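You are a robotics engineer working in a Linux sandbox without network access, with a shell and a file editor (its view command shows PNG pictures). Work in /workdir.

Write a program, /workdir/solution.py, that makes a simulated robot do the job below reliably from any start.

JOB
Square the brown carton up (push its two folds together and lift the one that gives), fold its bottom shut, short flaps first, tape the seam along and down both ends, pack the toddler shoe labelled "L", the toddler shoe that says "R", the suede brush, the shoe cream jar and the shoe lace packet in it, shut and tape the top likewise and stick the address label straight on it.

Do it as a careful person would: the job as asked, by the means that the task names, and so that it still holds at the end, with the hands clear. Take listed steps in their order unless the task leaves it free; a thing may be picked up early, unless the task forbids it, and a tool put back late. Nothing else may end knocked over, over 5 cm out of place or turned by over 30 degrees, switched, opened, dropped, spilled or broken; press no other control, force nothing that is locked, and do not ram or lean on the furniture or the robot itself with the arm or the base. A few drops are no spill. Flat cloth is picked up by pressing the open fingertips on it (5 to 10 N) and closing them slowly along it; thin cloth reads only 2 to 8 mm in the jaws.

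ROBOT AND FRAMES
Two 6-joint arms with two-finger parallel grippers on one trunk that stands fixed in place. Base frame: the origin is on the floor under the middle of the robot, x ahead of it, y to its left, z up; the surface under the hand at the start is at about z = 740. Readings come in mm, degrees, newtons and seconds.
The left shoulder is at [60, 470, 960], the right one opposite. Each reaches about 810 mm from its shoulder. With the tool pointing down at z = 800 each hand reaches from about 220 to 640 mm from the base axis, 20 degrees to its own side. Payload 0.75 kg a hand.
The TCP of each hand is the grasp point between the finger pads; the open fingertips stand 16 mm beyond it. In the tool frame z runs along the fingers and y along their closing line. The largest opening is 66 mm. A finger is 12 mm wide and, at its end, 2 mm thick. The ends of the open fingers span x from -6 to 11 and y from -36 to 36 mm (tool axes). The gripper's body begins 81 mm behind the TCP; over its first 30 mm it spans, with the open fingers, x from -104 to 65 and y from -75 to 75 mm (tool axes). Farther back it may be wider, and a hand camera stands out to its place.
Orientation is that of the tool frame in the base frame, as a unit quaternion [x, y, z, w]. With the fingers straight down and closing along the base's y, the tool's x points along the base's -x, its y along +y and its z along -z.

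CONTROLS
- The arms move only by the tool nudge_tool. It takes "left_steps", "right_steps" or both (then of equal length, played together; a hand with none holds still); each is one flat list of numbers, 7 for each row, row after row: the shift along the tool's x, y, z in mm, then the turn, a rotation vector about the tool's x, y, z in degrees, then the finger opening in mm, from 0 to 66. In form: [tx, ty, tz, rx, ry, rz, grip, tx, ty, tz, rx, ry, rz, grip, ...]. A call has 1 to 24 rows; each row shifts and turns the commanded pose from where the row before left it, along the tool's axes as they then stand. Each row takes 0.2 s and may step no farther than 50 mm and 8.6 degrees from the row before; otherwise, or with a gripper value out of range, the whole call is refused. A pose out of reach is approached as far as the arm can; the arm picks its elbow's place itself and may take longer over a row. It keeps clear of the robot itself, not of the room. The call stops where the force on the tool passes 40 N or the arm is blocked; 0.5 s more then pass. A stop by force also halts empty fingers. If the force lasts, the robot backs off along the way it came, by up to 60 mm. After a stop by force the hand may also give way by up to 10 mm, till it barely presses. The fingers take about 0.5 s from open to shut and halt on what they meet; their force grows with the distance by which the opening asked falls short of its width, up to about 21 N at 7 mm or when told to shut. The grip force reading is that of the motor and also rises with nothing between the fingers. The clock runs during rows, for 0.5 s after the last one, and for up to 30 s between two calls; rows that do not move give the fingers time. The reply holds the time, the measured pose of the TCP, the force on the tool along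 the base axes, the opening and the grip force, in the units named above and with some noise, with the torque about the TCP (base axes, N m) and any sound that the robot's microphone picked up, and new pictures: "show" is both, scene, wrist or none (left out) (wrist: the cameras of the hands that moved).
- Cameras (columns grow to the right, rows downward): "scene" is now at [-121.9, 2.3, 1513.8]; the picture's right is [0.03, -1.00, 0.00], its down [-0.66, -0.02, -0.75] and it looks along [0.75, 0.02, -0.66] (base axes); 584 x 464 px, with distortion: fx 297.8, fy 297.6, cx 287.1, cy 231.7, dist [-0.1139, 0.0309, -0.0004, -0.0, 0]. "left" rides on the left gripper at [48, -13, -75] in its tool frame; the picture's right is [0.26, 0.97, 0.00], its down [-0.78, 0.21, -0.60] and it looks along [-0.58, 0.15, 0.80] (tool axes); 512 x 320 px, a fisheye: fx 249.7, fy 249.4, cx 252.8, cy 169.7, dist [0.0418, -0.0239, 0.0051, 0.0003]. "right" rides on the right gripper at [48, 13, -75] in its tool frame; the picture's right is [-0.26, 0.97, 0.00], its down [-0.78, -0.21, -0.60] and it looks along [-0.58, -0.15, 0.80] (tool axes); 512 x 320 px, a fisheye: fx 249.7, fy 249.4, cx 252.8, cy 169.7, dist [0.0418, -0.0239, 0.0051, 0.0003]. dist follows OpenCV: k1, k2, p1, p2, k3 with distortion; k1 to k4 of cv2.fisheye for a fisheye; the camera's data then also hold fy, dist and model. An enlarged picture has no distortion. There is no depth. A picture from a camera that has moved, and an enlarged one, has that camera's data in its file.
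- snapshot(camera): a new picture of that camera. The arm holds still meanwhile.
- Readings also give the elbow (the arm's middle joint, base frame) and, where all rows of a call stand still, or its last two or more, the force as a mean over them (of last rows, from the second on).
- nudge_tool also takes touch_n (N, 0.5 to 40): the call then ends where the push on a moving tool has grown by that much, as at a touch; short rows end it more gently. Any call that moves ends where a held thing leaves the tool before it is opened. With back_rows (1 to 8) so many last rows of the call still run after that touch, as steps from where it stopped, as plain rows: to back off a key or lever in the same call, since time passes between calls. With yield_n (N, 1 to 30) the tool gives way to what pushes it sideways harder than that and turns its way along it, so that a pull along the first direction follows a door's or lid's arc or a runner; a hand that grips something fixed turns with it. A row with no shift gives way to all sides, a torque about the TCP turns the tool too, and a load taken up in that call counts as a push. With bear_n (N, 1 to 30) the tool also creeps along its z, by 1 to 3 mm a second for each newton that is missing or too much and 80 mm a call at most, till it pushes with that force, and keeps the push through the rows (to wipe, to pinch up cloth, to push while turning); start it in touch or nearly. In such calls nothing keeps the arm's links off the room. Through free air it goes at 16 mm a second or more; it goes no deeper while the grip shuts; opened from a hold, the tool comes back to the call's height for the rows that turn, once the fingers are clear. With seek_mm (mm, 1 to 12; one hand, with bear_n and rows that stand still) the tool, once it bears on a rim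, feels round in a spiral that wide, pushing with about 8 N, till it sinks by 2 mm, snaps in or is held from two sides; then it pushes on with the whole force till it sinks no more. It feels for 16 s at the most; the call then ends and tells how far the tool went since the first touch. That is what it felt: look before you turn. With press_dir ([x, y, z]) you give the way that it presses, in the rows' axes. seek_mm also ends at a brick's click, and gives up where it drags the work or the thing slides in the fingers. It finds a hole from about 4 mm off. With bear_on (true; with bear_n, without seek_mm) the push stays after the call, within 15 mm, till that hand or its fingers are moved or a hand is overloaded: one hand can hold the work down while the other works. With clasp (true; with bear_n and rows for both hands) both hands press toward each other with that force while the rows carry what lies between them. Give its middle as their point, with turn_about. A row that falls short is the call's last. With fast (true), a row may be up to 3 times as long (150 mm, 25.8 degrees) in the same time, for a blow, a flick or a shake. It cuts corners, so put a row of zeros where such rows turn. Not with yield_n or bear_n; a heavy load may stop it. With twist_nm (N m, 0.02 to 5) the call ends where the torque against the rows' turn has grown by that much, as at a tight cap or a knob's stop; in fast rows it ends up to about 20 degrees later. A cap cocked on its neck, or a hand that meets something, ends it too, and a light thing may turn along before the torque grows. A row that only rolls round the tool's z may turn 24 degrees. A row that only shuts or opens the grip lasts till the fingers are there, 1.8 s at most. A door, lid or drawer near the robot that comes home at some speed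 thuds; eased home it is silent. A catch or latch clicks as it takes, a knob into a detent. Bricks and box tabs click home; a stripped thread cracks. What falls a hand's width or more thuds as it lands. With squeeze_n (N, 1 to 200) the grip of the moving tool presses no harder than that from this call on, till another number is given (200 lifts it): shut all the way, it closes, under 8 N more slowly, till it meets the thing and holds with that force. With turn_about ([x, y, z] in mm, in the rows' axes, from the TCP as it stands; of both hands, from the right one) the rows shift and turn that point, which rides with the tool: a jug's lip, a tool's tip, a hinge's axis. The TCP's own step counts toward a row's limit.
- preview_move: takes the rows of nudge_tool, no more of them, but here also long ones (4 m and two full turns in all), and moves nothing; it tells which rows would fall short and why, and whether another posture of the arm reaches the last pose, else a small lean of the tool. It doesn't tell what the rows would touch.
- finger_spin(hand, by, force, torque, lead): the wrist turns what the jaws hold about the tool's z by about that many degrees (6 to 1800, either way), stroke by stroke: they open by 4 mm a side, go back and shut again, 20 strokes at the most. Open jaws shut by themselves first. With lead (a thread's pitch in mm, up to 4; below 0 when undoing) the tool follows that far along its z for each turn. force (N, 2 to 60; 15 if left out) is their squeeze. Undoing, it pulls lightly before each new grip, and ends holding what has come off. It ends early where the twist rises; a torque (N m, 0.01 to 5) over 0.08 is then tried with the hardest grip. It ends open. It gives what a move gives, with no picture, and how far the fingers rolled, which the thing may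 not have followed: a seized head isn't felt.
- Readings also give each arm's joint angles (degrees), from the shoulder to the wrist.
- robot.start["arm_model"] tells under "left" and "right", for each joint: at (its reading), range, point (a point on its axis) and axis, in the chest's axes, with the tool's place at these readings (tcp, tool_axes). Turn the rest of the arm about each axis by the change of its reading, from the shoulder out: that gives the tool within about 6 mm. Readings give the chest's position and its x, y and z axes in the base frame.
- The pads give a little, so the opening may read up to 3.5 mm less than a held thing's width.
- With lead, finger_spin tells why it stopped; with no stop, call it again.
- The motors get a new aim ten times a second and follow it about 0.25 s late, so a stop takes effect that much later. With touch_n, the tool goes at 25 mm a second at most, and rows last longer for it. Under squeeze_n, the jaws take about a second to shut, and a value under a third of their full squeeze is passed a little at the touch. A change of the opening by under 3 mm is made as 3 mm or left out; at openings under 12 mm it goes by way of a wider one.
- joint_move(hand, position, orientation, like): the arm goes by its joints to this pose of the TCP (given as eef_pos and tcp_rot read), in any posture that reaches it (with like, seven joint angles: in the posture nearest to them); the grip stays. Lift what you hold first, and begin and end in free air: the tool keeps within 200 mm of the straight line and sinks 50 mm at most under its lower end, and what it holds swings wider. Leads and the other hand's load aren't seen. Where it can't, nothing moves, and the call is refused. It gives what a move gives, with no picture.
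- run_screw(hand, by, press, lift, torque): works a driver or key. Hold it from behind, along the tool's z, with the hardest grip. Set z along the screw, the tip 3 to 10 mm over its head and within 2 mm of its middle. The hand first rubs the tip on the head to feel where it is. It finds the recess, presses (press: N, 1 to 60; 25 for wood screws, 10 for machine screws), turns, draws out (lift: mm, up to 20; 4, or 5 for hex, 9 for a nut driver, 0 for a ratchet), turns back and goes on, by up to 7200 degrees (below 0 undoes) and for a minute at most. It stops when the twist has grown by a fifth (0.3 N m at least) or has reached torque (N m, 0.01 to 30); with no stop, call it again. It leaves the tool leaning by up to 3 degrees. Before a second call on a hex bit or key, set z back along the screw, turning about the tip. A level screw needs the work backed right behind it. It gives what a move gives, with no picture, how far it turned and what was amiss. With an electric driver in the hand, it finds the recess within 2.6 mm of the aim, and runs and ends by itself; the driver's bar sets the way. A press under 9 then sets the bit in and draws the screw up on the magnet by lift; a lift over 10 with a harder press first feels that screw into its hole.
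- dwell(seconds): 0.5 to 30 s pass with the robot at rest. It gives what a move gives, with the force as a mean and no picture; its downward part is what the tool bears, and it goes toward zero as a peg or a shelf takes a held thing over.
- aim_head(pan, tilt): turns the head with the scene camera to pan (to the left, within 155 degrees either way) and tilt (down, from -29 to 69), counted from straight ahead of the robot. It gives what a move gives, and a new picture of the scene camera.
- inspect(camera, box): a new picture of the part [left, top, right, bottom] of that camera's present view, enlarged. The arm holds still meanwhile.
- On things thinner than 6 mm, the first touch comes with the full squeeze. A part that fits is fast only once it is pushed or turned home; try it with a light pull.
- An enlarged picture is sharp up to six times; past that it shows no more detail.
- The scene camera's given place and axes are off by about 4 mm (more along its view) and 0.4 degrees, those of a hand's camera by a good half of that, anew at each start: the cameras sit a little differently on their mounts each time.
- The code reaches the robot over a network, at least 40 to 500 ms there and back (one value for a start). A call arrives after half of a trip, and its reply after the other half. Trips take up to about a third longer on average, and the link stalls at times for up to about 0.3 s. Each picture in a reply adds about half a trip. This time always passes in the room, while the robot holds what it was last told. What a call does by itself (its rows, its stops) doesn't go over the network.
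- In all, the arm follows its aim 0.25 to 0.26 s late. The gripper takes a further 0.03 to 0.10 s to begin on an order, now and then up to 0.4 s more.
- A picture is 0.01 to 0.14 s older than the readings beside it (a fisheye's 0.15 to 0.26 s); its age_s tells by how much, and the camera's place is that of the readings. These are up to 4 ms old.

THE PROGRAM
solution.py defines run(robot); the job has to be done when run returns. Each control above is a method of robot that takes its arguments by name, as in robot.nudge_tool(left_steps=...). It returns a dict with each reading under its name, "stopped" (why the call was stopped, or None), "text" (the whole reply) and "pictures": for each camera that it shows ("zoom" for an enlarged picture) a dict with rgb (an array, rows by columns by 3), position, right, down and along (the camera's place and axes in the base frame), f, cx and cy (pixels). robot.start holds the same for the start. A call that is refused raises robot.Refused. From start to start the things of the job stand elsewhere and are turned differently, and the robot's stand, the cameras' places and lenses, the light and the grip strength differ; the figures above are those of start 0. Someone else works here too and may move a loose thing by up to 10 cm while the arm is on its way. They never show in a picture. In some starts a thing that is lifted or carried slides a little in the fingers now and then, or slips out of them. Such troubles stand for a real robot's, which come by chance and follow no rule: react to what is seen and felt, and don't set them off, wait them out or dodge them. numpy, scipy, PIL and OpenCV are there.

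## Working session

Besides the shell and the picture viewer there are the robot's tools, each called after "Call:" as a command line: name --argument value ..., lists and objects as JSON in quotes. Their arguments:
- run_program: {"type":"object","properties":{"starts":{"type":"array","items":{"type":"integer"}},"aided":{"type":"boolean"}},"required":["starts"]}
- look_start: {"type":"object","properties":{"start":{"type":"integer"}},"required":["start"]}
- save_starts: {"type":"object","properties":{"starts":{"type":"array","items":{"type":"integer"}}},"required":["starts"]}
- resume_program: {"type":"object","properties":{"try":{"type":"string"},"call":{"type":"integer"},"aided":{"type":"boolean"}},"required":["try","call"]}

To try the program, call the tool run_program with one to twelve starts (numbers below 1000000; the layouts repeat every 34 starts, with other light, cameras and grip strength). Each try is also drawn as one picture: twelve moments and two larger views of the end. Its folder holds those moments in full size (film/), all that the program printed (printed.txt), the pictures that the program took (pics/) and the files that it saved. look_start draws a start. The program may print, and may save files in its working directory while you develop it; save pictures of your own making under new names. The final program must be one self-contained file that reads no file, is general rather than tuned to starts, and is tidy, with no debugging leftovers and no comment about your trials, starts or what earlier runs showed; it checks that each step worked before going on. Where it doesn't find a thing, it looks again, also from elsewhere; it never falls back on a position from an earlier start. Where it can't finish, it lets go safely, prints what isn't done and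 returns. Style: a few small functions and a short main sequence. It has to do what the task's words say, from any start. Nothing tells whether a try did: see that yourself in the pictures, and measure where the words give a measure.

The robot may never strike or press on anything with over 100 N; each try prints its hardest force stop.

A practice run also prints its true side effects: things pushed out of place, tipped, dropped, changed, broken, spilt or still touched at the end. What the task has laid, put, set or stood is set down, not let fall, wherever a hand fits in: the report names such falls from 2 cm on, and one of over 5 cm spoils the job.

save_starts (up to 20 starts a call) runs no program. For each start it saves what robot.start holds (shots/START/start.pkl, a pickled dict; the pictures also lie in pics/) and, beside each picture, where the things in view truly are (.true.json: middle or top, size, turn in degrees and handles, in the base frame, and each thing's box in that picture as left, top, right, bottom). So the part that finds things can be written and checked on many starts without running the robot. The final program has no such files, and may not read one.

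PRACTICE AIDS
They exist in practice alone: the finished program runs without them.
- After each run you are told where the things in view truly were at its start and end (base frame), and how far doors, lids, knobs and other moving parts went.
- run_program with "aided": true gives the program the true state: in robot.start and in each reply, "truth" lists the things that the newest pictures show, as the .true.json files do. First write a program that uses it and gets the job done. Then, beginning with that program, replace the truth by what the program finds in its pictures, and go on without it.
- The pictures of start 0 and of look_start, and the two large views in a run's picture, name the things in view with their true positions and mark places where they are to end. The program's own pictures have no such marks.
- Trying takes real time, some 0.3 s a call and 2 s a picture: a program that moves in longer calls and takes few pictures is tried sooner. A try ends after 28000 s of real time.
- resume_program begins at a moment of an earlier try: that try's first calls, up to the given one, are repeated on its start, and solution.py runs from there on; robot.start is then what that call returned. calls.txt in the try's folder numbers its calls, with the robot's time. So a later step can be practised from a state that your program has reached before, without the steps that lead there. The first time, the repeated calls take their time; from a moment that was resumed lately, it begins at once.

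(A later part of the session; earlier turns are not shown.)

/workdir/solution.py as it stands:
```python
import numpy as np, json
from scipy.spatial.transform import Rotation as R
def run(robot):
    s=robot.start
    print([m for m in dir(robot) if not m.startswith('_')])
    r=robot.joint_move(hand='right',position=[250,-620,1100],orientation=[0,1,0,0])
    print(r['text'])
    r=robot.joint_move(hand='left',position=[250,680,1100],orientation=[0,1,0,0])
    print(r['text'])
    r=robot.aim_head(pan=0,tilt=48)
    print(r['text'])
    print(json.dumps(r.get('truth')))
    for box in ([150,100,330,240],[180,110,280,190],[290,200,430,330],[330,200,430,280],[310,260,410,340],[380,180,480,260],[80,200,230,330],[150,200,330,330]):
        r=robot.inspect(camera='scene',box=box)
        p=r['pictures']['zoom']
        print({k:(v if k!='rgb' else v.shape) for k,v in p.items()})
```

Call:
run_program --starts '[7]' --aided true

```text
start 7: the program ran to its end; ended at 11 s after 11 calls; force stops 0; side effects: none; picture: runs/004_start7/film.png
truly, at the start (base frame, mm): brown carton middle [441.0, 200.0, 742.0], turned -90.0 degrees; toddler shoe middle [371.0, 485.0, 762.0], turned 0.0 degrees; brown carton inside top [396.0, 200.0, 828.0], turned -90.0 degrees; toddler shoe middle [330.0, 391.0, 762.0], turned -23.0 degrees; suede brush middle [506.0, 379.0, 754.0], turned -109.0 degrees; shoe cream jar middle [595.0, 498.0, 759.0], turned -172.0 degrees; shoe lace packet middle [680.0, 501.0, 751.0], turned -179.0 degrees; address label middle [511.0, -350.0, 815.0], turned -90.0 degrees; brown carton back bottom flap middle [347.0, 30.0, 752.0], turned to 0.0 degrees (shut 90.0, open 0.0); brown carton back wall middle [441.0, 30.0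, 752.0], turned to 178.0 degrees (shut 90.0, open 0.0); brown carton back top flap middle [535.0, 30.0, 752.0], turned to 0.0 degrees (shut 90.0, open 0.0); brown carton front bottom flap middle [347.0, 200.0, 742.0], turned to 0.0 degrees (shut 90.0, open 0.0); brown carton left bottom flap middle [351.0, 235.0, 749.0], turned to 0.0 degrees (shut 90.0, open 0.0); brown carton left wall middle [441.0, 235.0, 749.0], turned to 2.0 degrees (shut 90.0, open 0.0); red tape gun middle [455.0, -198.0, 769.0], turned 5.0 degrees; brown carton left top flap middle [531.0, 235.0, 749.0], turned to 0.0 degrees (shut 90.0, open 0.0)
truly, at the end (base frame, mm): brown carton middle [441.0, 200.0, 742.0], turned -90.0 degrees; toddler shoe middle [371.0, 485.0, 762.0], turned 0.0 degrees; brown carton inside top [396.0, 200.0, 828.0], turned -90.0 degrees; toddler shoe middle [330.0, 391.0, 762.0], turned -23.0 degrees; suede brush middle [506.0, 379.0, 754.0], turned -109.0 degrees; shoe cream jar middle [595.0, 498.0, 759.0], turned -172.0 degrees; shoe lace packet middle [680.0, 501.0, 751.0], turned -179.0 degrees; address label middle [511.0, -350.0, 815.0], turned -90.0 degrees
truly, parts that move: brown carton back bottom flap turns from 90 (shut) to 0 (open) degrees: 0 at the start, 0 to 0 on the way, 0 at the end; brown carton back wall turns from 90 (shut) to 0 (open) degrees: 178 at the start, 178 to 178 on the way, 178 at the end; brown carton back top flap turns from 90 (shut) to 0 (open) degrees: 0 at the start, 0 to 0 on the way, 0 at the end; brown carton front bottom flap turns from 90 (shut) to 0 (open) degrees: 0 at the start, 0 to 0 on the way, 0 at the end; brown carton left bottom flap turns from 90 (shut) to 0 (open) degrees: 0 at the start, 0 to 0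 on the way, 0 at the end; brown carton left wall turns from 90 (shut) to 0 (open) degrees: 2 at the start, 2 to 2 on the way, 2 at the end; brown carton left top flap turns from 90 (shut) to 0 (open) degrees: 0 at the start, 0 to 0 on the way, 0 at the end; brown carton front top flap turns from 90 (shut) to 0 (open) degrees: 0 at the start, 0 to 0 on the way, 0 at the end
 "yaw": -179.0, "tilt": 0, "foot_top_z": [740.0, 762.0]}, {"name": "address label", "centre": [511.0, -350.0, 815.0], "size": [76.0, 114.0, 0.0], "yaw": -90.0, "tilt": 0, "foot_top_z": [814.0, 816.0]}]
{'position': array([-1.273e+02,  1.000e-01,  1.504e+03]), 'right': array([ 6.e-04, -1.e+00,  0.e+00]), 'down': array([-7.428e-01, -5.000e-04, -6.695e-01]), 'along': array([ 6.695e-01,  4.000e-04, -7.428e-01]), 'f': 1039.2, 'cx': 446.6, 'cy': 432.2, 'age_s': 0.119, 'rgb': (462, 584, 3)}
{'position': array([-1.273e+02,  1.000e-01,  1.504e+03]), 'right': array([ 6.e-04, -1.e+00,  0.e+00]), 'down': array([-7.428e-01, -5.000e-04, -6.695e-01]), 'along': array([ 6.695e-01,  4.000e-04, -7.428e-01]), 'f': 1835.7, 'cx': 616.8, 'cy': 693.7, 'age_s': 0.11, 'rgb': (462, 584, 3)}
{'position': array([-1.273e+02,  1.000e-01,  1.504e+03]), 'right': array([ 6.e-04, -1.e+00,  0.e+00]), 'down': array([-7.428e-01, -5.000e-04, -6.695e-01]), 'along': array([ 6.695e-01,  4.000e-04, -7.428e-01]), 'f': 1141.5, 'cx': 32.5, 'cy': 111.6, 'age_s': 0.098, 'rgb': (462, 584, 3)}
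{'position': array([-1.273e+02,  1.000e-01,  1.504e+03]), 'right': array([ 6.e-04, -1.e+00,  0.e+00]), 'down': array([-7.428e-01, -5.000e-04, -6.695e-01]), 'along': array([ 6.695e-01,  4.000e-04, -7.428e-01]), 'f': 1866.5, 'cx': -241.9, 'cy': 182.5, 'age_s': 0.116, 'rgb': (462, 584, 3)}
{'position': array([-1.273e+02,  1.000e-01,  1.504e+03]), 'right': array([ 6.e-04, -1.e+00,  0.e+00]), 'down': array([-7.428e-01, -5.000e-04, -6.695e-01]), 'along': array([ 6.695e-01,  4.000e-04, -7.428e-01]), 'f': 1839.8, 'cx': -123.2, 'cy': -157.7, 'age_s': 0.111, 'rgb': (462, 584, 3)}
{'position': array([-1.273e+02,  1.000e-01,  1.504e+03]), 'right': array([ 6.e-04, -1.e+00,  0.e+00]), 'down': array([-7.428e-01, -5.000e-04, -6.695e-01]), 'along': array([ 6.695e-01,  4.000e-04, -7.428e-01]), 'f': 1802.0, 'cx': -510.4, 'cy': 297.1, 'age_s': 0.093, 'rgb': (462, 584, 3)}
{'position': array([-1.273e+02,  1.000e-01,  1.504e+03]), 'right': array([ 6.e-04, -1.e+00,  0.e+00]), 'down': array([-7.428e-01, -5.000e-04, -6.695e-01]), 'along': array([ 6.695e-01,  4.000e-04, -7.428e-01]), 'f': 1116.4, 'cx': 757.2, 'cy': 111.6, 'age_s': 0.121, 'rgb': (462, 584, 3)}
{'position': array([-1.273e+02,  1.000e-01,  1.504e+03]), 'right': array([ 6.e-04, -1.e+00,  0.e+00]), 'down': array([-7.428e-01, -5.000e-04, -6.695e-01]), 'along': array([ 6.695e-01,  4.000e-04, -7.428e-01]), 'f': 1046.4, 'cx': 446.6, 'cy': 121.8, 'age_s': 0.109, 'rgb': (462, 584, 3)}
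```

```bash
cd /workdir; ls -R runs/004_start7; cut -c1-600 runs/004_start7/printed.txt | head -80; cat runs/004_start7/calls.txt
```

```text
runs/004_start7:
calls.txt
film
film.png
pics
printed.txt
solution.py

runs/004_start7/film:
00_0s.png
01_0s.png
02_5s.png
03_5s.png
04_5s.png
05_5s.png
06_6s.png
07_6s.png
08_6s.png
09_6s.png
10_11s.png
11_11s.png

runs/004_start7/pics:
000_left.json
000_left.png
000_right.json
000_right.png
000_scene.json
000_scene.png
004_scene.json
004_scene.png
005_zoom.json
005_zoom.png
006_zoom.json
006_zoom.png
007_zoom.json
007_zoom.png
008_zoom.json
008_zoom.png
009_zoom.json
009_zoom.png
010_zoom.json
010_zoom.png
011_zoom.json
011_zoom.png
012_zoom.json
012_zoom.png
['Refused', 'start']
time_s: 2.8
left_eef_pos: [368.7, 400.5, 984.3]
left_tcp_rot: [-0.001, 1.0, 0.0, -0.004]
left_contact_force: [1.7, -1.8, 2.1]
left_wrist_torque: [0.06, 0.09, 0.04]
left_gripper_width: 65.9
left_gripper_force: 0.0
left_joint angles: [12.6, -5.7, 0.0, 111.2, 0.1, 75.0, 12.6]
left_elbow: [88.9, 463.9, 1264.0]
right_eef_pos: [253.1, -621.0, 1094.9]
right_tcp_rot: [0.0, 1.0, 0.007, -0.009]
right_contact_force: [4.9, -3.3, 3.9]
right_wrist_torque: [0.12, 0.07, 0.01]
right_gripper_width: 65.9
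right_gripper_force: 0.1
right_joint angles: [-38.1, -20.3, 0.0, 104.1, 0.0, 97.6, -38.1]
right_elbow: [21.9, -439.9, 1262.0]
chest position: [-0.1, -0.0, 960.0]
chest axes: [[1.0, -0.0001, 0.0], [0.0001, 1.0, 0.0], [0.0, 0.0, 1.0]]
head pan, tilt: [3.2, 42.4]
time_s: 5.0
left_eef_pos: [252.3, 680.8, 1087.5]
left_tcp_rot: [0.002, 1.0, -0.013, -0.01]
left_contact_force: [1.2, 1.1, -3.9]
left_wrist_torque: [0.15, -0.18, 0.05]
left_gripper_width: 65.9
left_gripper_force: 0.1
left_joint angles: [-47.7, -12.6, 0.0, 98.5, 0.1, 96.1, -47.9]
left_elbow: [54.9, 465.1, 1266.0]
right_eef_pos: [252.7, -620.9, 1094.5]
right_tcp_rot: [0.0, 1.0, 0.008, -0.009]
right_contact_force: [4.5, -2.9, 3.0]
right_wrist_torque: [0.1, 0.05, -0.02]
right_gripper_width: 65.9
right_gripper_force: 0.1
right_joint angles: [-38.1, -20.4, 0.0, 104.2, 0.0, 97.6, -38.1]
right_elbow: [21.9, -439.9, 1262.0]
chest position: [-0.1, -0.0, 960.0]
chest axes: [[1.0, 0.0, 0.0], [0.0, 1.0, 0.0], [0.0, 0.0, 1.0]]
head pan, tilt: [3.2, 42.4]
time_s: 6.5
left_eef_pos: [251.6, 680.9, 1088.6]
left_tcp_rot: [0.001, 1.0, -0.013, -0.01]
left_contact_force: [1.0, -0.2, -4.2]
left_wrist_torque: [0.15, -0.17, -0.02]
left_gripper_width: 65.9
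left_gripper_force: 0.0
left_joint angles: [-47.8, -12.6, 0.0, 98.3, 0.1, 96.2, -48.0]
left_elbow: [54.9, 465.1, 1266.0]
right_eef_pos: [252.4, -620.9, 1094.3]
right_tcp_rot: [0.0, 1.0, 0.008, -0.009]
right_contact_force: [4.2, -2.1, 2.8]
right_wrist_torque: [0.12, 0.01, -0.01]
right_gripper_width: 65.9
right_gripper_force: 0.1
right_joint angles: [-38.1, -20.4, 0.0, 104.3, 0.0, 97.5, -38.1]
right_elbow: [21.9, -439.9, 1262.0]
chest position: [-0.1, -0.0, 960.0]
chest axes: [[1.0, 0.0, 0.0], [0.0, 1.0, 0.0], [0.0, 0.0, 1.0]]
head pan, tilt: [0.0, 48.0]
[{"name": "brown carton", "centre": [441.0, 200.0, 742.0], "size": [240.0, 101.0, 4.0], "yaw": -90.0, "tilt": 0, "foot_top_z": [740.0, 743.0]}, {"name": "toddler shoe", "centre": [371.0, 485.0, 762.0], "size": [130.0, 56.0, 44.0], "yaw": 0.0, "tilt": 0, "foot_top_z": [740.0, 784.0]}, {"name": "brown carton inside", "top": [396.0, 200.0, 828.0], "size": [228.0, 158.0], "yaw": -90.0}, {"name": "toddler shoe", "centre": [330.0, 391.0, 762.0], "size": [130.0, 56.0, 44.0], "yaw": -23.0, "tilt": 0, "foot_top_z": [740.0, 784.0]}, {"name": "suede brush", "centre": [506.0, 379.0, 754.0], "size": [95.0,
{'position': array([-1.273e+02,  1.000e-01,  1.504e+03]), 'right': array([ 6.e-04, -1.e+00,  0.e+00]), 'down': array([-7.428e-01, -5.000e-04, -6.695e-01]), 'along': array([ 6.695e-01,  4.000e-04, -7.428e-01]), 'f': 1039.2, 'cx': 446.6, 'cy': 432.2, 'age_s': 0.119, 'rgb': (462, 584, 3)}
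{'position': array([-1.273e+02,  1.000e-01,  1.504e+03]), 'right': array([ 6.e-04, -1.e+00,  0.e+00]), 'down': array([-7.428e-01, -5.000e-04, -6.695e-01]), 'along': array([ 6.695e-01,  4.000e-04, -7.428e-01]), 'f': 1835.7, 'cx': 616.8, 'cy': 693.7, 'age_s': 0.11, 'rgb': (462, 584, 3)}
{'position': array([-1.273e+02,  1.000e-01,  1.504e+03]), 'right': array([ 6.e-04, -1.e+00,  0.e+00]), 'down': array([-7.428e-01, -5.000e-04, -6.695e-01]), 'along': array([ 6.695e-01,  4.000e-04, -7.428e-01]), 'f': 1141.5, 'cx': 32.5, 'cy': 111.6, 'age_s': 0.098, 'rgb': (462, 584, 3)}
{'position': array([-1.273e+02,  1.000e-01,  1.504e+03]), 'right': array([ 6.e-04, -1.e+00,  0.e+00]), 'down': array([-7.428e-01, -5.000e-04, -6.695e-01]), 'along': array([ 6.695e-01,  4.000e-04, -7.428e-01]), 'f': 1866.5, 'cx': -241.9, 'cy': 182.5, 'age_s': 0.116, 'rgb': (462, 584, 3)}
{'position': array([-1.273e+02,  1.000e-01,  1.504e+03]), 'right': array([ 6.e-04, -1.e+00,  0.e+00]), 'down': array([-7.428e-01, -5.000e-04, -6.695e-01]), 'along': array([ 6.695e-01,  4.000e-04, -7.428e-01]), 'f': 1839.8, 'cx': -123.2, 'cy': -157.7, 'age_s': 0.111, 'rgb': (462, 584, 3)}
{'position': array([-1.273e+02,  1.000e-01,  1.504e+03]), 'right': array([ 6.e-04, -1.e+00,  0.e+00]), 'down': array([-7.428e-01, -5.000e-04, -6.695e-01]), 'along': array([ 6.695e-01,  4.000e-04, -7.428e-01]), 'f': 1802.0, 'cx': -510.4, 'cy': 297.1, 'age_s': 0.093, 'rgb': (462, 584, 3)}
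{'position': array([-1.273e+02,  1.000e-01,  1.504e+03]), 'right': array([ 6.e-04, -1.e+00,  0.e+00]), 'down': array([-7.428e-01, -5.000e-04, -6.695e-01]), 'along': array([ 6.695e-01,  4.000e-04, -7.428e-01]), 'f': 1116.4, 'cx': 757.2, 'cy': 111.6, 'age_s': 0.121, 'rgb': (462, 584, 3)}
{'position': array([-1.273e+02,  1.000e-01,  1.504e+03]), 'right': array([ 6.e-04, -1.e+00,  0.e+00]), 'down': array([-7.428e-01, -5.000e-04, -6.695e-01]), 'along': array([ 6.695e-01,  4.000e-04, -7.428e-01]), 'f': 1046.4, 'cx': 446.6, 'cy': 121.8, 'age_s': 0.109, 'rgb': (462, 584, 3)}
1 2.8 s joint_move
2 5.0 s joint_move
3 6.5 s aim_head
4 7.1 s inspect
5 7.7 s inspect
6 8.3 s inspect
7 8.8 s inspect
8 9.4 s inspect
9 10.0 s inspect
10 10.6 s inspect
11 11.1 s inspect
```

View /workdir/runs/004_start7/film.png

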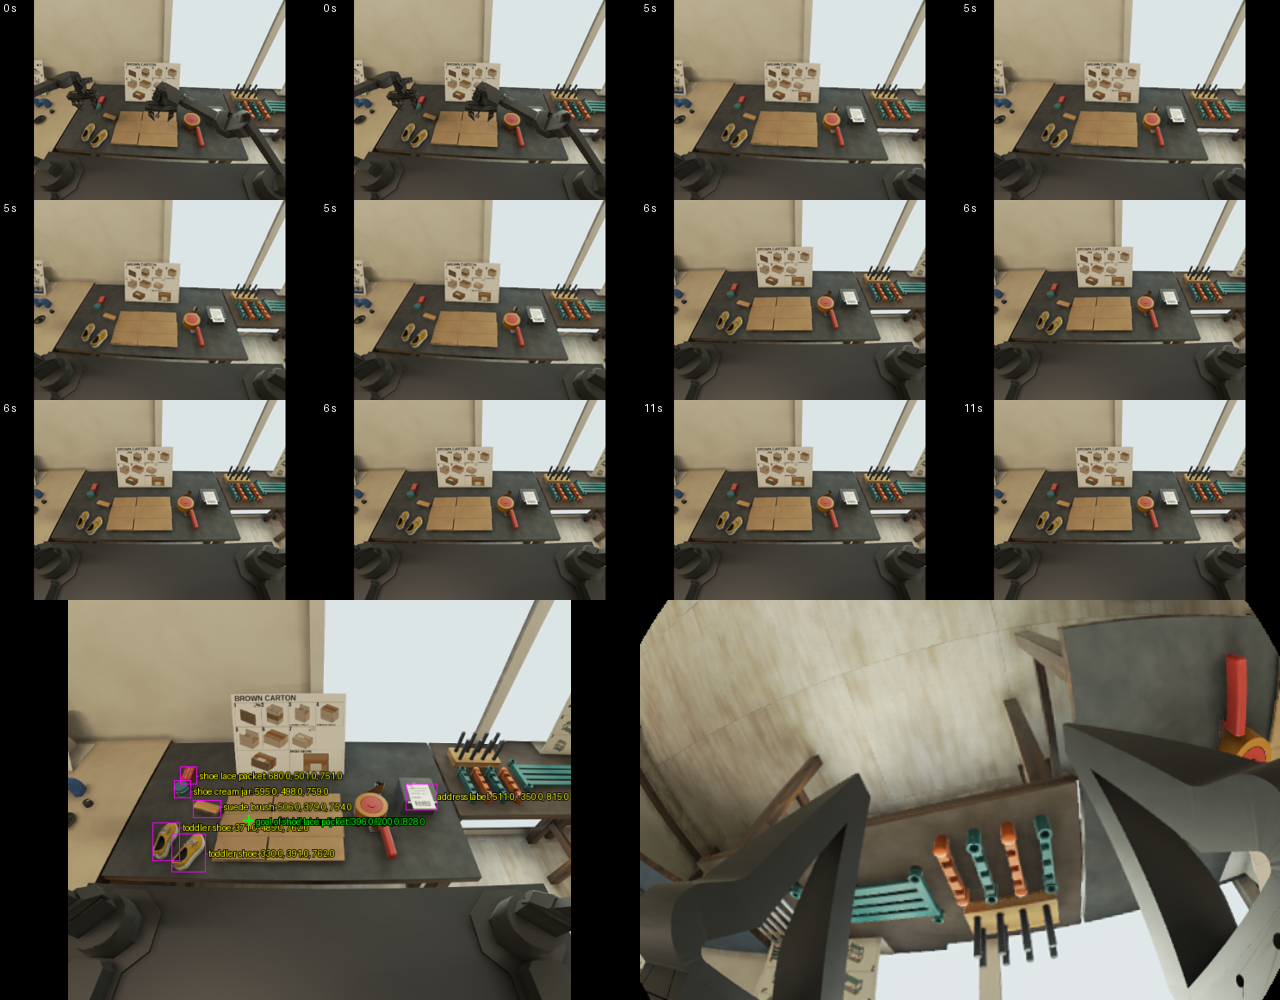

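```bash
cd /workdir; mkdir -p v tools; cat > tools/mont.py <<'EOF'
import sys
from PIL import Image, ImageDraw
def mont(files,out,cols=2,scale=1.0):
    ims=[Image.open(f).convert('RGB') for f in files]
    ims=[i.resize((int(i.width*scale),int(i.height*scale)),Image.LANCZOS) for i in ims]
    w=max(i.width for i in ims);h=max(i.height for i in ims)
    rows=(len(ims)+cols-1)//cols
    M=Image.new('RGB',(w*cols,h*rows))
    for k,(i,f) in enumerate(zip(ims,files)):
        M.paste(i,((k%cols)*w,(k//cols)*h))
        d=ImageDraw.Draw(M); t=f.split('/')[-1][:-4]
        d.rectangle([(k%cols)*w,(k//cols)*h,(k%cols)*w+6*len(t)+4,(k//cols)*h+12],fill=(0,0,0))
        d.text(((k%cols)*w+2,(k//cols)*h),t,fill=(255,255,0))
    M.save(out)
if __name__=='__main__':
    mont(sys.argv[4:],sys.argv[1],int(sys.argv[2]),float(sys.argv[3]))
EOF
p=runs/004_start7/pics; python3 tools/mont.py v/a.png 2 1 $p/005_zoom.png $p/007_zoom.png $p/008_zoom.png $p/010_zoom.png $p/011_zoom.png $p/012_zoom.png
```

```text
(no output)
```

View /workdir/v/a.png

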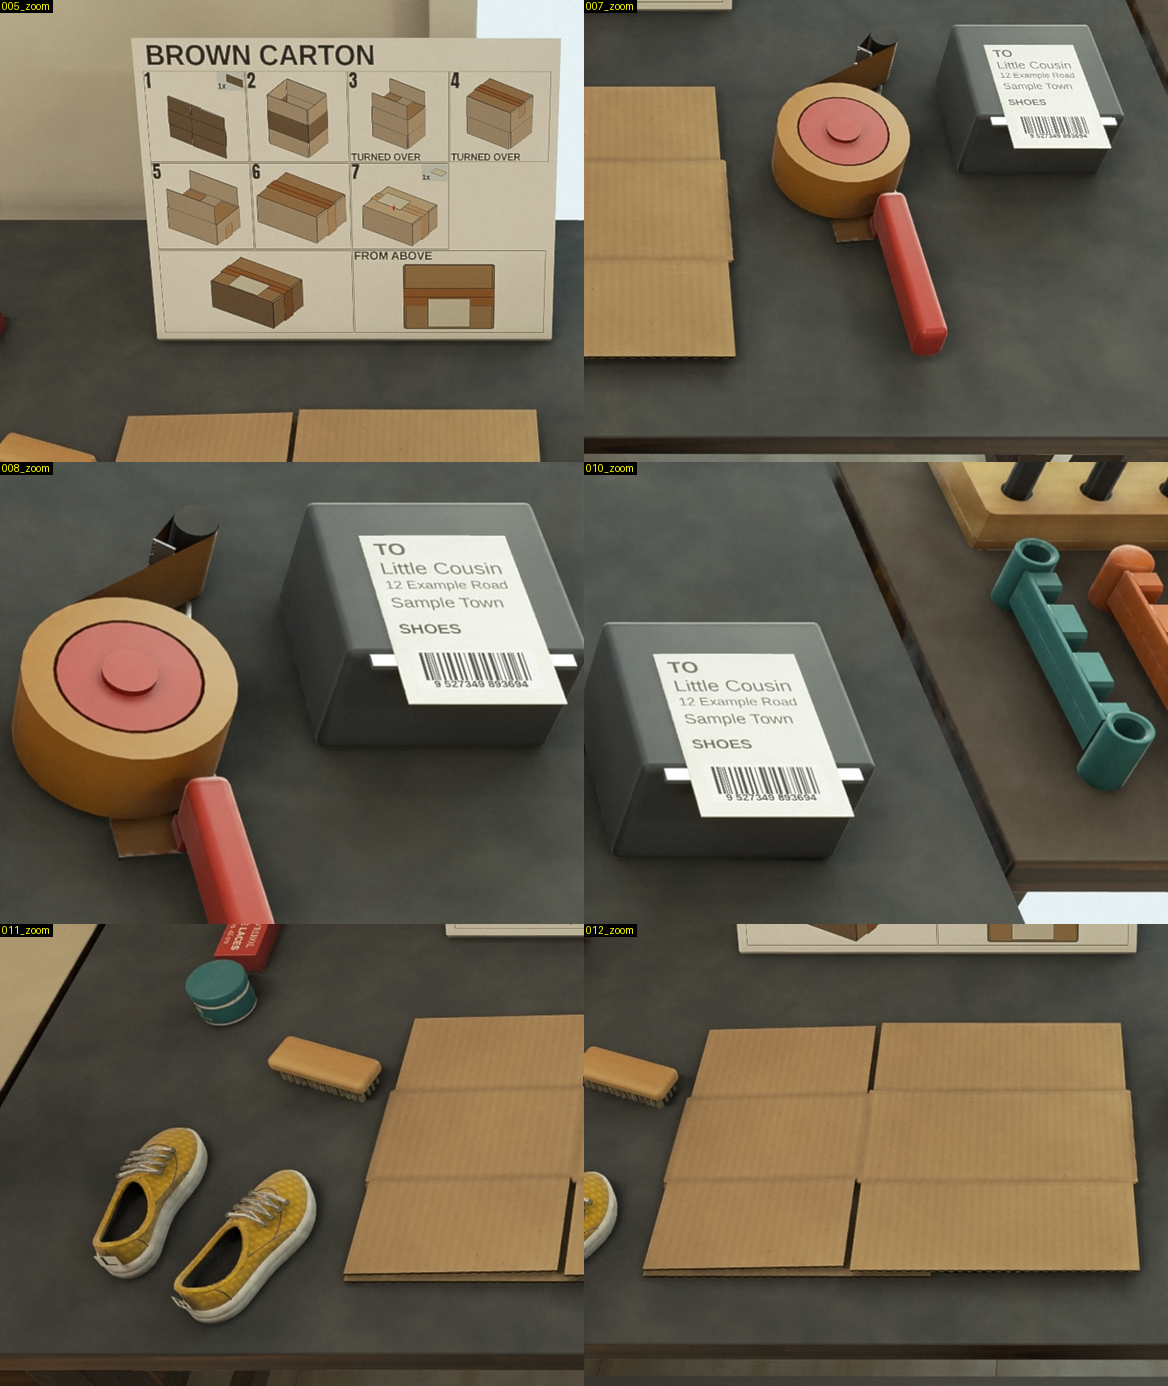

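```bash
cd /workdir; mkdir -p dev; cat > dev/e1.py <<'EOF'
import numpy as np, json, time
from scipy.spatial.transform import Rotation as R
np.set_printoptions(precision=1,suppress=True)
def frame(z,x):
    z=np.array(z,float);z/=np.linalg.norm(z);x=np.array(x,float);x=x-z*(x@z);x/=np.linalg.norm(x)
    return R.from_matrix(np.c_[x,np.cross(z,x),z])
def look(robot,hand,target,cam,up=(-1,0,0)):
    s=1 if hand=='right' else -1
    al=np.array([-0.58,-0.15*s,0.80]);c=np.array([48,13*s,-75.])
    A=frame(al,[1,0,0]);B=frame(np.array(target,float)-cam,up)
    Rt=B*A.inv();p=np.array(cam)-Rt.apply(c)
    try:
        r=robot.joint_move(hand=hand,position=p.tolist(),orientation=Rt.as_quat().tolist())
    except robot.Refused as e:
        print('refused',e);return
    print(p,np.array(r[hand+'_eef_pos']),r[hand+'_joint angles'])
    r=robot.snapshot(camera=hand)
    return r
def run(robot):
    t=time.time()
    r=robot.preview_move(right_steps=[0,0,0,0,0,0,66]);print(r['text']);print(r.keys())
    r=robot.preview_move(right_steps=[-500,0,0,0,0,0,66]);print(r['text'])
    for k in range(3):
        r=robot.nudge_tool(right_steps=[0,0,0,0,0,0,66]);print(r['time_s'],r['right_eef_pos'],r['right_contact_force'])
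    for k in range(3):
        r=robot.nudge_tool(right_steps=[0,-40,0,0,0,0,66]*3);print(r['time_s'],r['right_eef_pos'],r['right_tcp_rot'],r['right_contact_force'])
    print(r['text'])
    for k in range(3):
        r=robot.nudge_tool(right_steps=[0,0,0,0,0,0,66]);print(r['time_s'],r['right_eef_pos'],r['right_contact_force'])
    print(time.time()-t)
    T=[545,-180,770]
    look(robot,'right',[480,-190,770],np.array([450,-190,1080.]))
    robot.inspect(camera='right',box=[156,40,356,200])
    look(robot,'right',T,np.array([530,-180,960.]))
    robot.inspect(camera='right',box=[186,100,326,200])
    look(robot,'right',T,np.array([500,-330,930.]),up=(-.3,-1,0))
    robot.inspect(camera='right',box=[186,100,326,200])
    look(robot,'right',T,np.array([500,-50,940.]),up=(-.3,1,0))
    robot.inspect(camera='right',box=[186,100,326,200])
    look(robot,'right',[420,-190,770],np.array([340,-330,930.]),up=(-.3,-1,0))
    look(robot,'right',[420,-190,770],np.array([340,-60,930.]),up=(-.3,1,0))
    print(time.time()-t)
EOF
cp dev/e1.py solution.py
```

```text
(no output)
```

Call:
run_program --starts '[7]' --aided true

```text
start 7: the program ran to its end; ended at 32 s after 26 calls; force stops 0; side effects: none; picture: runs/005_start7/film.png
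truly, at the start (base frame, mm): brown carton middle [441.0, 200.0, 742.0], turned -90.0 degrees; toddler shoe middle [371.0, 485.0, 762.0], turned 0.0 degrees; brown carton inside top [396.0, 200.0, 828.0], turned -90.0 degrees; toddler shoe middle [330.0, 391.0, 762.0], turned -23.0 degrees; suede brush middle [506.0, 379.0, 754.0], turned -109.0 degrees; shoe cream jar middle [595.0, 498.0, 759.0], turned -172.0 degrees; shoe lace packet middle [680.0, 501.0, 751.0], turned -179.0 degrees; address label middle [511.0, -350.0, 815.0], turned -90.0 degrees; brown carton back bottom flap middle [347.0, 30.0, 752.0], turned to 0.0 degrees (shut 90.0, open 0.0); brown carton back wall middle [441.0, 30.0, 752.0], turned to 178.0 degrees (shut 90.0, open 0.0); brown carton back top flap middle [535.0, 30.0, 752.0], turned to 0.0 degrees (shut 90.0, open 0.0); brown carton front bottom flap middle [347.0, 200.0, 742.0], turned to 0.0 degrees (shut 90.0, open 0.0); brown carton left bottom flap middle [351.0, 235.0, 749.0], turned to 0.0 degrees (shut 90.0, open 0.0); brown carton left wall middle [441.0, 235.0, 749.0], turned to 2.0 degrees (shut 90.0, open 0.0); red tape gun middle [455.0, -198.0, 769.0], turned 5.0 degrees; brown carton left top flap middle [531.0, 235.0, 749.0], turned to 0.0 degrees (shut 90.0, open 0.0)
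truly, at the end (base frame, mm): brown carton middle [441.0, 200.0, 742.0], turned -90.0 degrees; toddler shoe middle [371.0, 485.0, 762.0], turned 0.0 degrees; brown carton inside top [396.0, 200.0, 828.0], turned -90.0 degrees; toddler shoe middle [330.0, 391.0, 762.0], turned -23.0 degrees; suede brush middle [506.0, 379.0, 754.0], turned -109.0 degrees; shoe cream jar middle [595.0, 498.0, 759.0], turned -172.0 degrees; shoe lace packet middle [680.0, 501.0, 751.0], turned -179.0 degrees; address label middle [511.0, -350.0, 815.0], turned -90.0 degrees; red tape gun middle [455.0, -198.0, 769.0], turned 5.0 degrees; brown carton back bottom flap middle [347.0, 30.0, 752.0], turned to 0.0 degrees (shut 90.0, open 0.0); brown carton back wall middle [441.0, 30.0, 752.0], turned to 178.0 degrees (shut 90.0, open 0.0); brown carton back top flap middle [535.0, 30.0, 752.0], turned to 0.0 degrees (shut 90.0, open 0.0); brown carton left bottom flap middle [351.0, 235.0, 749.0], turned to 0.0 degrees (shut 90.0, open 0.0); brown carton left wall middle [441.0, 235.0, 749.0], turned to 2.0 degrees (shut 90.0, open 0.0); label feeder middle [537.0, -350.0, 777.0], turned -90.0 degrees; brown carton front bottom flap middle [347.0, 200.0, 742.0], turned to 0.0 degrees (shut 90.0, open 0.0)
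truly, parts that move: brown carton back bottom flap turns from 90 (shut) to 0 (open) degrees: 0 at the start, 0 to 0 on the way, 0 at the end; brown carton back wall turns from 90 (shut) to 0 (open) degrees: 178 at the start, 178 to 178 on the way, 178 at the end; brown carton back top flap turns from 90 (shut) to 0 (open) degrees: 0 at the start, 0 to 0 on the way, 0 at the end; brown carton front bottom flap turns from 90 (shut) to 0 (open) degrees: 0 at the start, 0 to 0 on the way, 0 at the end; brown carton left bottom flap turns from 90 (shut) to 0 (open) degrees: 0 at the start, 0 to 0 on the way, 0 at the end; brown carton left wall turns from 90 (shut) to 0 (open) degrees: 2 at the start, 2 to 2 on the way, 2 at the end; brown carton left top flap turns from 90 (shut) to 0 (open) degrees: 0 at the start, 0 to 0 on the way, 0 at the end; brown carton front top flap turns from 90 (shut) to 0 (open) degrees: 0 at the start, 0 to 0 on the way, 0 at the end
every row is in reach
dict_keys(['stopped', 'text', 'every row is in reach', 'truth', 'pictures'])
right hand would fall short: row 1 (row 1: the arm is stretched; short by 479.0 mm and 0.0 degrees; no clear posture reaches the last pose from here)
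1.8 [353.4, 7.9, 950.9] [4.1, 7.9, 2.6]
2.8 [353.4, 7.9, 950.8] [4.3, 7.7, 2.0]
3.9 [353.4, 7.8, 950.8] [3.7, 5.7, 2.4]
5.4 [353.6, -109.8, 946.3] [-0.002, 1.0, -0.011, -0.01] [6.5, 8.6, 0.2]
6.8 [354.0, -229.1, 951.6] [-0.002, 1.0, -0.005, -0.011] [6.1, 5.9, 1.0]
8.3 [353.3, -350.1, 954.0] [-0.003, 1.0, 0.0, -0.011] [7.5, 3.2, 0.6]
time_s: 8.3
left_eef_pos: [368.5, 400.7, 984.1]
left_tcp_rot: [-0.001, 1.0, 0.0, -0.004]
left_contact_force: [0.3, 0.4, 0.3]
left_wrist_torque: [0.07, 0.17, 0.0]
left_gripper_width: 65.9
left_gripper_force: 0.1
left_joint angles: [12.6, -5.7, 0.0, 111.3, 0.1, 75.0, 12.6]
left_elbow: [88.9, 463.9, 1264.0]
right_eef_pos: [353.3, -350.1, 954.0]
right_tcp_rot: [-0.003, 1.0, 0.0, -0.011]
right_contact_force: [7.5, 3.2, 0.6]
right_wrist_torque: [-0.12, 0.2, 0.0]
right_gripper_width: 65.9
right_gripper_force: 0.0
right_joint angles: [21.9, -3.4, 0.0, 114.8, 0.5, 69.8, 21.3]
right_elbow: [98.9, -455.1, 1262.9]
right joints allow a turn about the tool's z of: [150.0, -190.0]
chest position: [-0.1, -0.0, 960.0]
chest axes: [[1.0, 0.0, 0.0], [0.0, 1.0, 0.0], [0.0, 0.0, 1.0]]
head pan, tilt: [3.2, 42.4]
9.3 [353.1, -352.0, 953.8] [6.0, 3.5, -0.2]
10.4 [353.0, -352.1, 953.8] [5.7, 1.9, 0.8]
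11.6 [352.9, -352.1, 953.8] [5.9, 3.8, 0.2]
8.892422199249268
[ 453.6 -189.   990.1] [ 453.9 -190.7  984. ] [26.3, 44.1, 0.0, 42.2, 24.8, 115.1, 35.7]
refused it found no way there; nothing moved
[ 516.  -273.   862.2] [ 510. -273.  840.] [18.2, 39.6, 0.0, 74.0, 14.0, 73.7, -60.3]
[518.5 -99.3 867. ] [ 516.  -102.9  858.5] [41.6, 47.6, 0.0, 54.8, -8.7, 69.1, 116.8]
[ 370.4 -278.1  863.1] [ 366.8 -278.9  851.3] [29.6, 10.7, 0.0, 119.6, 5.8, 44.7, -49.1]
[ 373.2 -108.7  862. ] [ 372.3 -112.9  856.9] [57.3, 24.0, 0.0, 100.8, 150.3, -44.8, -29.8]
33.187153339385986
```

```bash
cd /workdir; d=$(ls -d runs/* | tail -1); cut -c1-400 $d/printed.txt; ls $d/pics/*.png
```

```text
every row is in reach
dict_keys(['stopped', 'text', 'every row is in reach', 'truth', 'pictures'])
right hand would fall short: row 1 (row 1: the arm is stretched; short by 479.0 mm and 0.0 degrees; no clear posture reaches the last pose from here)
1.8 [353.4, 7.9, 950.9] [4.1, 7.9, 2.6]
2.8 [353.4, 7.9, 950.8] [4.3, 7.7, 2.0]
3.9 [353.4, 7.8, 950.8] [3.7, 5.7, 2.4]
5.4 [353.6, -109.8, 946.3] [-0.002, 1.0, -0.011, -0.01] [6.5, 8.6, 0.2]
6.8 [354.0, -229.1, 951.6] [-0.002, 1.0, -0.005, -0.011] [6.1, 5.9, 1.0]
8.3 [353.3, -350.1, 954.0] [-0.003, 1.0, 0.0, -0.011] [7.5, 3.2, 0.6]
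time_s: 8.3
left_eef_pos: [368.5, 400.7, 984.1]
left_tcp_rot: [-0.001, 1.0, 0.0, -0.004]
left_contact_force: [0.3, 0.4, 0.3]
left_wrist_torque: [0.07, 0.17, 0.0]
left_gripper_width: 65.9
left_gripper_force: 0.1
left_joint angles: [12.6, -5.7, 0.0, 111.3, 0.1, 75.0, 12.6]
left_elbow: [88.9, 463.9, 1264.0]
right_eef_pos: [353.3, -350.1, 954.0]
right_tcp_rot: [-0.003, 1.0, 0.0, -0.011]
right_contact_force: [7.5, 3.2, 0.6]
right_wrist_torque: [-0.12, 0.2, 0.0]
right_gripper_width: 65.9
right_gripper_force: 0.0
right_joint angles: [21.9, -3.4, 0.0, 114.8, 0.5, 69.8, 21.3]
right_elbow: [98.9, -455.1, 1262.9]
right joints allow a turn about the tool's z of: [150.0, -190.0]
chest position: [-0.1, -0.0, 960.0]
chest axes: [[1.0, 0.0, 0.0], [0.0, 1.0, 0.0], [0.0, 0.0, 1.0]]
head pan, tilt: [3.2, 42.4]
9.3 [353.1, -352.0, 953.8] [6.0, 3.5, -0.2]
10.4 [353.0, -352.1, 953.8] [5.7, 1.9, 0.8]
11.6 [352.9, -352.1, 953.8] [5.9, 3.8, 0.2]
8.892422199249268
[ 453.6 -189.   990.1] [ 453.9 -190.7  984. ] [26.3, 44.1, 0.0, 42.2, 24.8, 115.1, 35.7]
refused it found no way there; nothing moved
[ 516.  -273.   862.2] [ 510. -273.  840.] [18.2, 39.6, 0.0, 74.0, 14.0, 73.7, -60.3]
[518.5 -99.3 867. ] [ 516.  -102.9  858.5] [41.6, 47.6, 0.0, 54.8, -8.7, 69.1, 116.8]
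[ 370.4 -278.1  863.1] [ 366.8 -278.9  851.3] [29.6, 10.7, 0.0, 119.6, 5.8, 44.7, -49.1]
[ 373.2 -108.7  862. ] [ 372.3 -112.9  856.9] [57.3, 24.0, 0.0, 100.8, 150.3, -44.8, -29.8]
33.187153339385986
runs/005_start7/pics/000_left.png
runs/005_start7/pics/000_right.png
runs/005_start7/pics/000_scene.png
runs/005_start7/pics/015_right.png
runs/005_start7/pics/016_zoom.png
runs/005_start7/pics/019_zoom.png
runs/005_start7/pics/021_right.png
runs/005_start7/pics/022_zoom.png
runs/005_start7/pics/025_right.png
runs/005_start7/pics/026_zoom.png
runs/005_start7/pics/028_right.png
runs/005_start7/pics/031_right.png
```

```bash
cd /workdir; p=runs/005_start7/pics; python3 tools/mont.py v/a.png 2 1.3 $p/015_right.png $p/016_zoom.png $p/021_right.png $p/022_zoom.png $p/025_right.png $p/026_zoom.png $p/028_right.png $p/031_right.png
```

```text
(no output)
```

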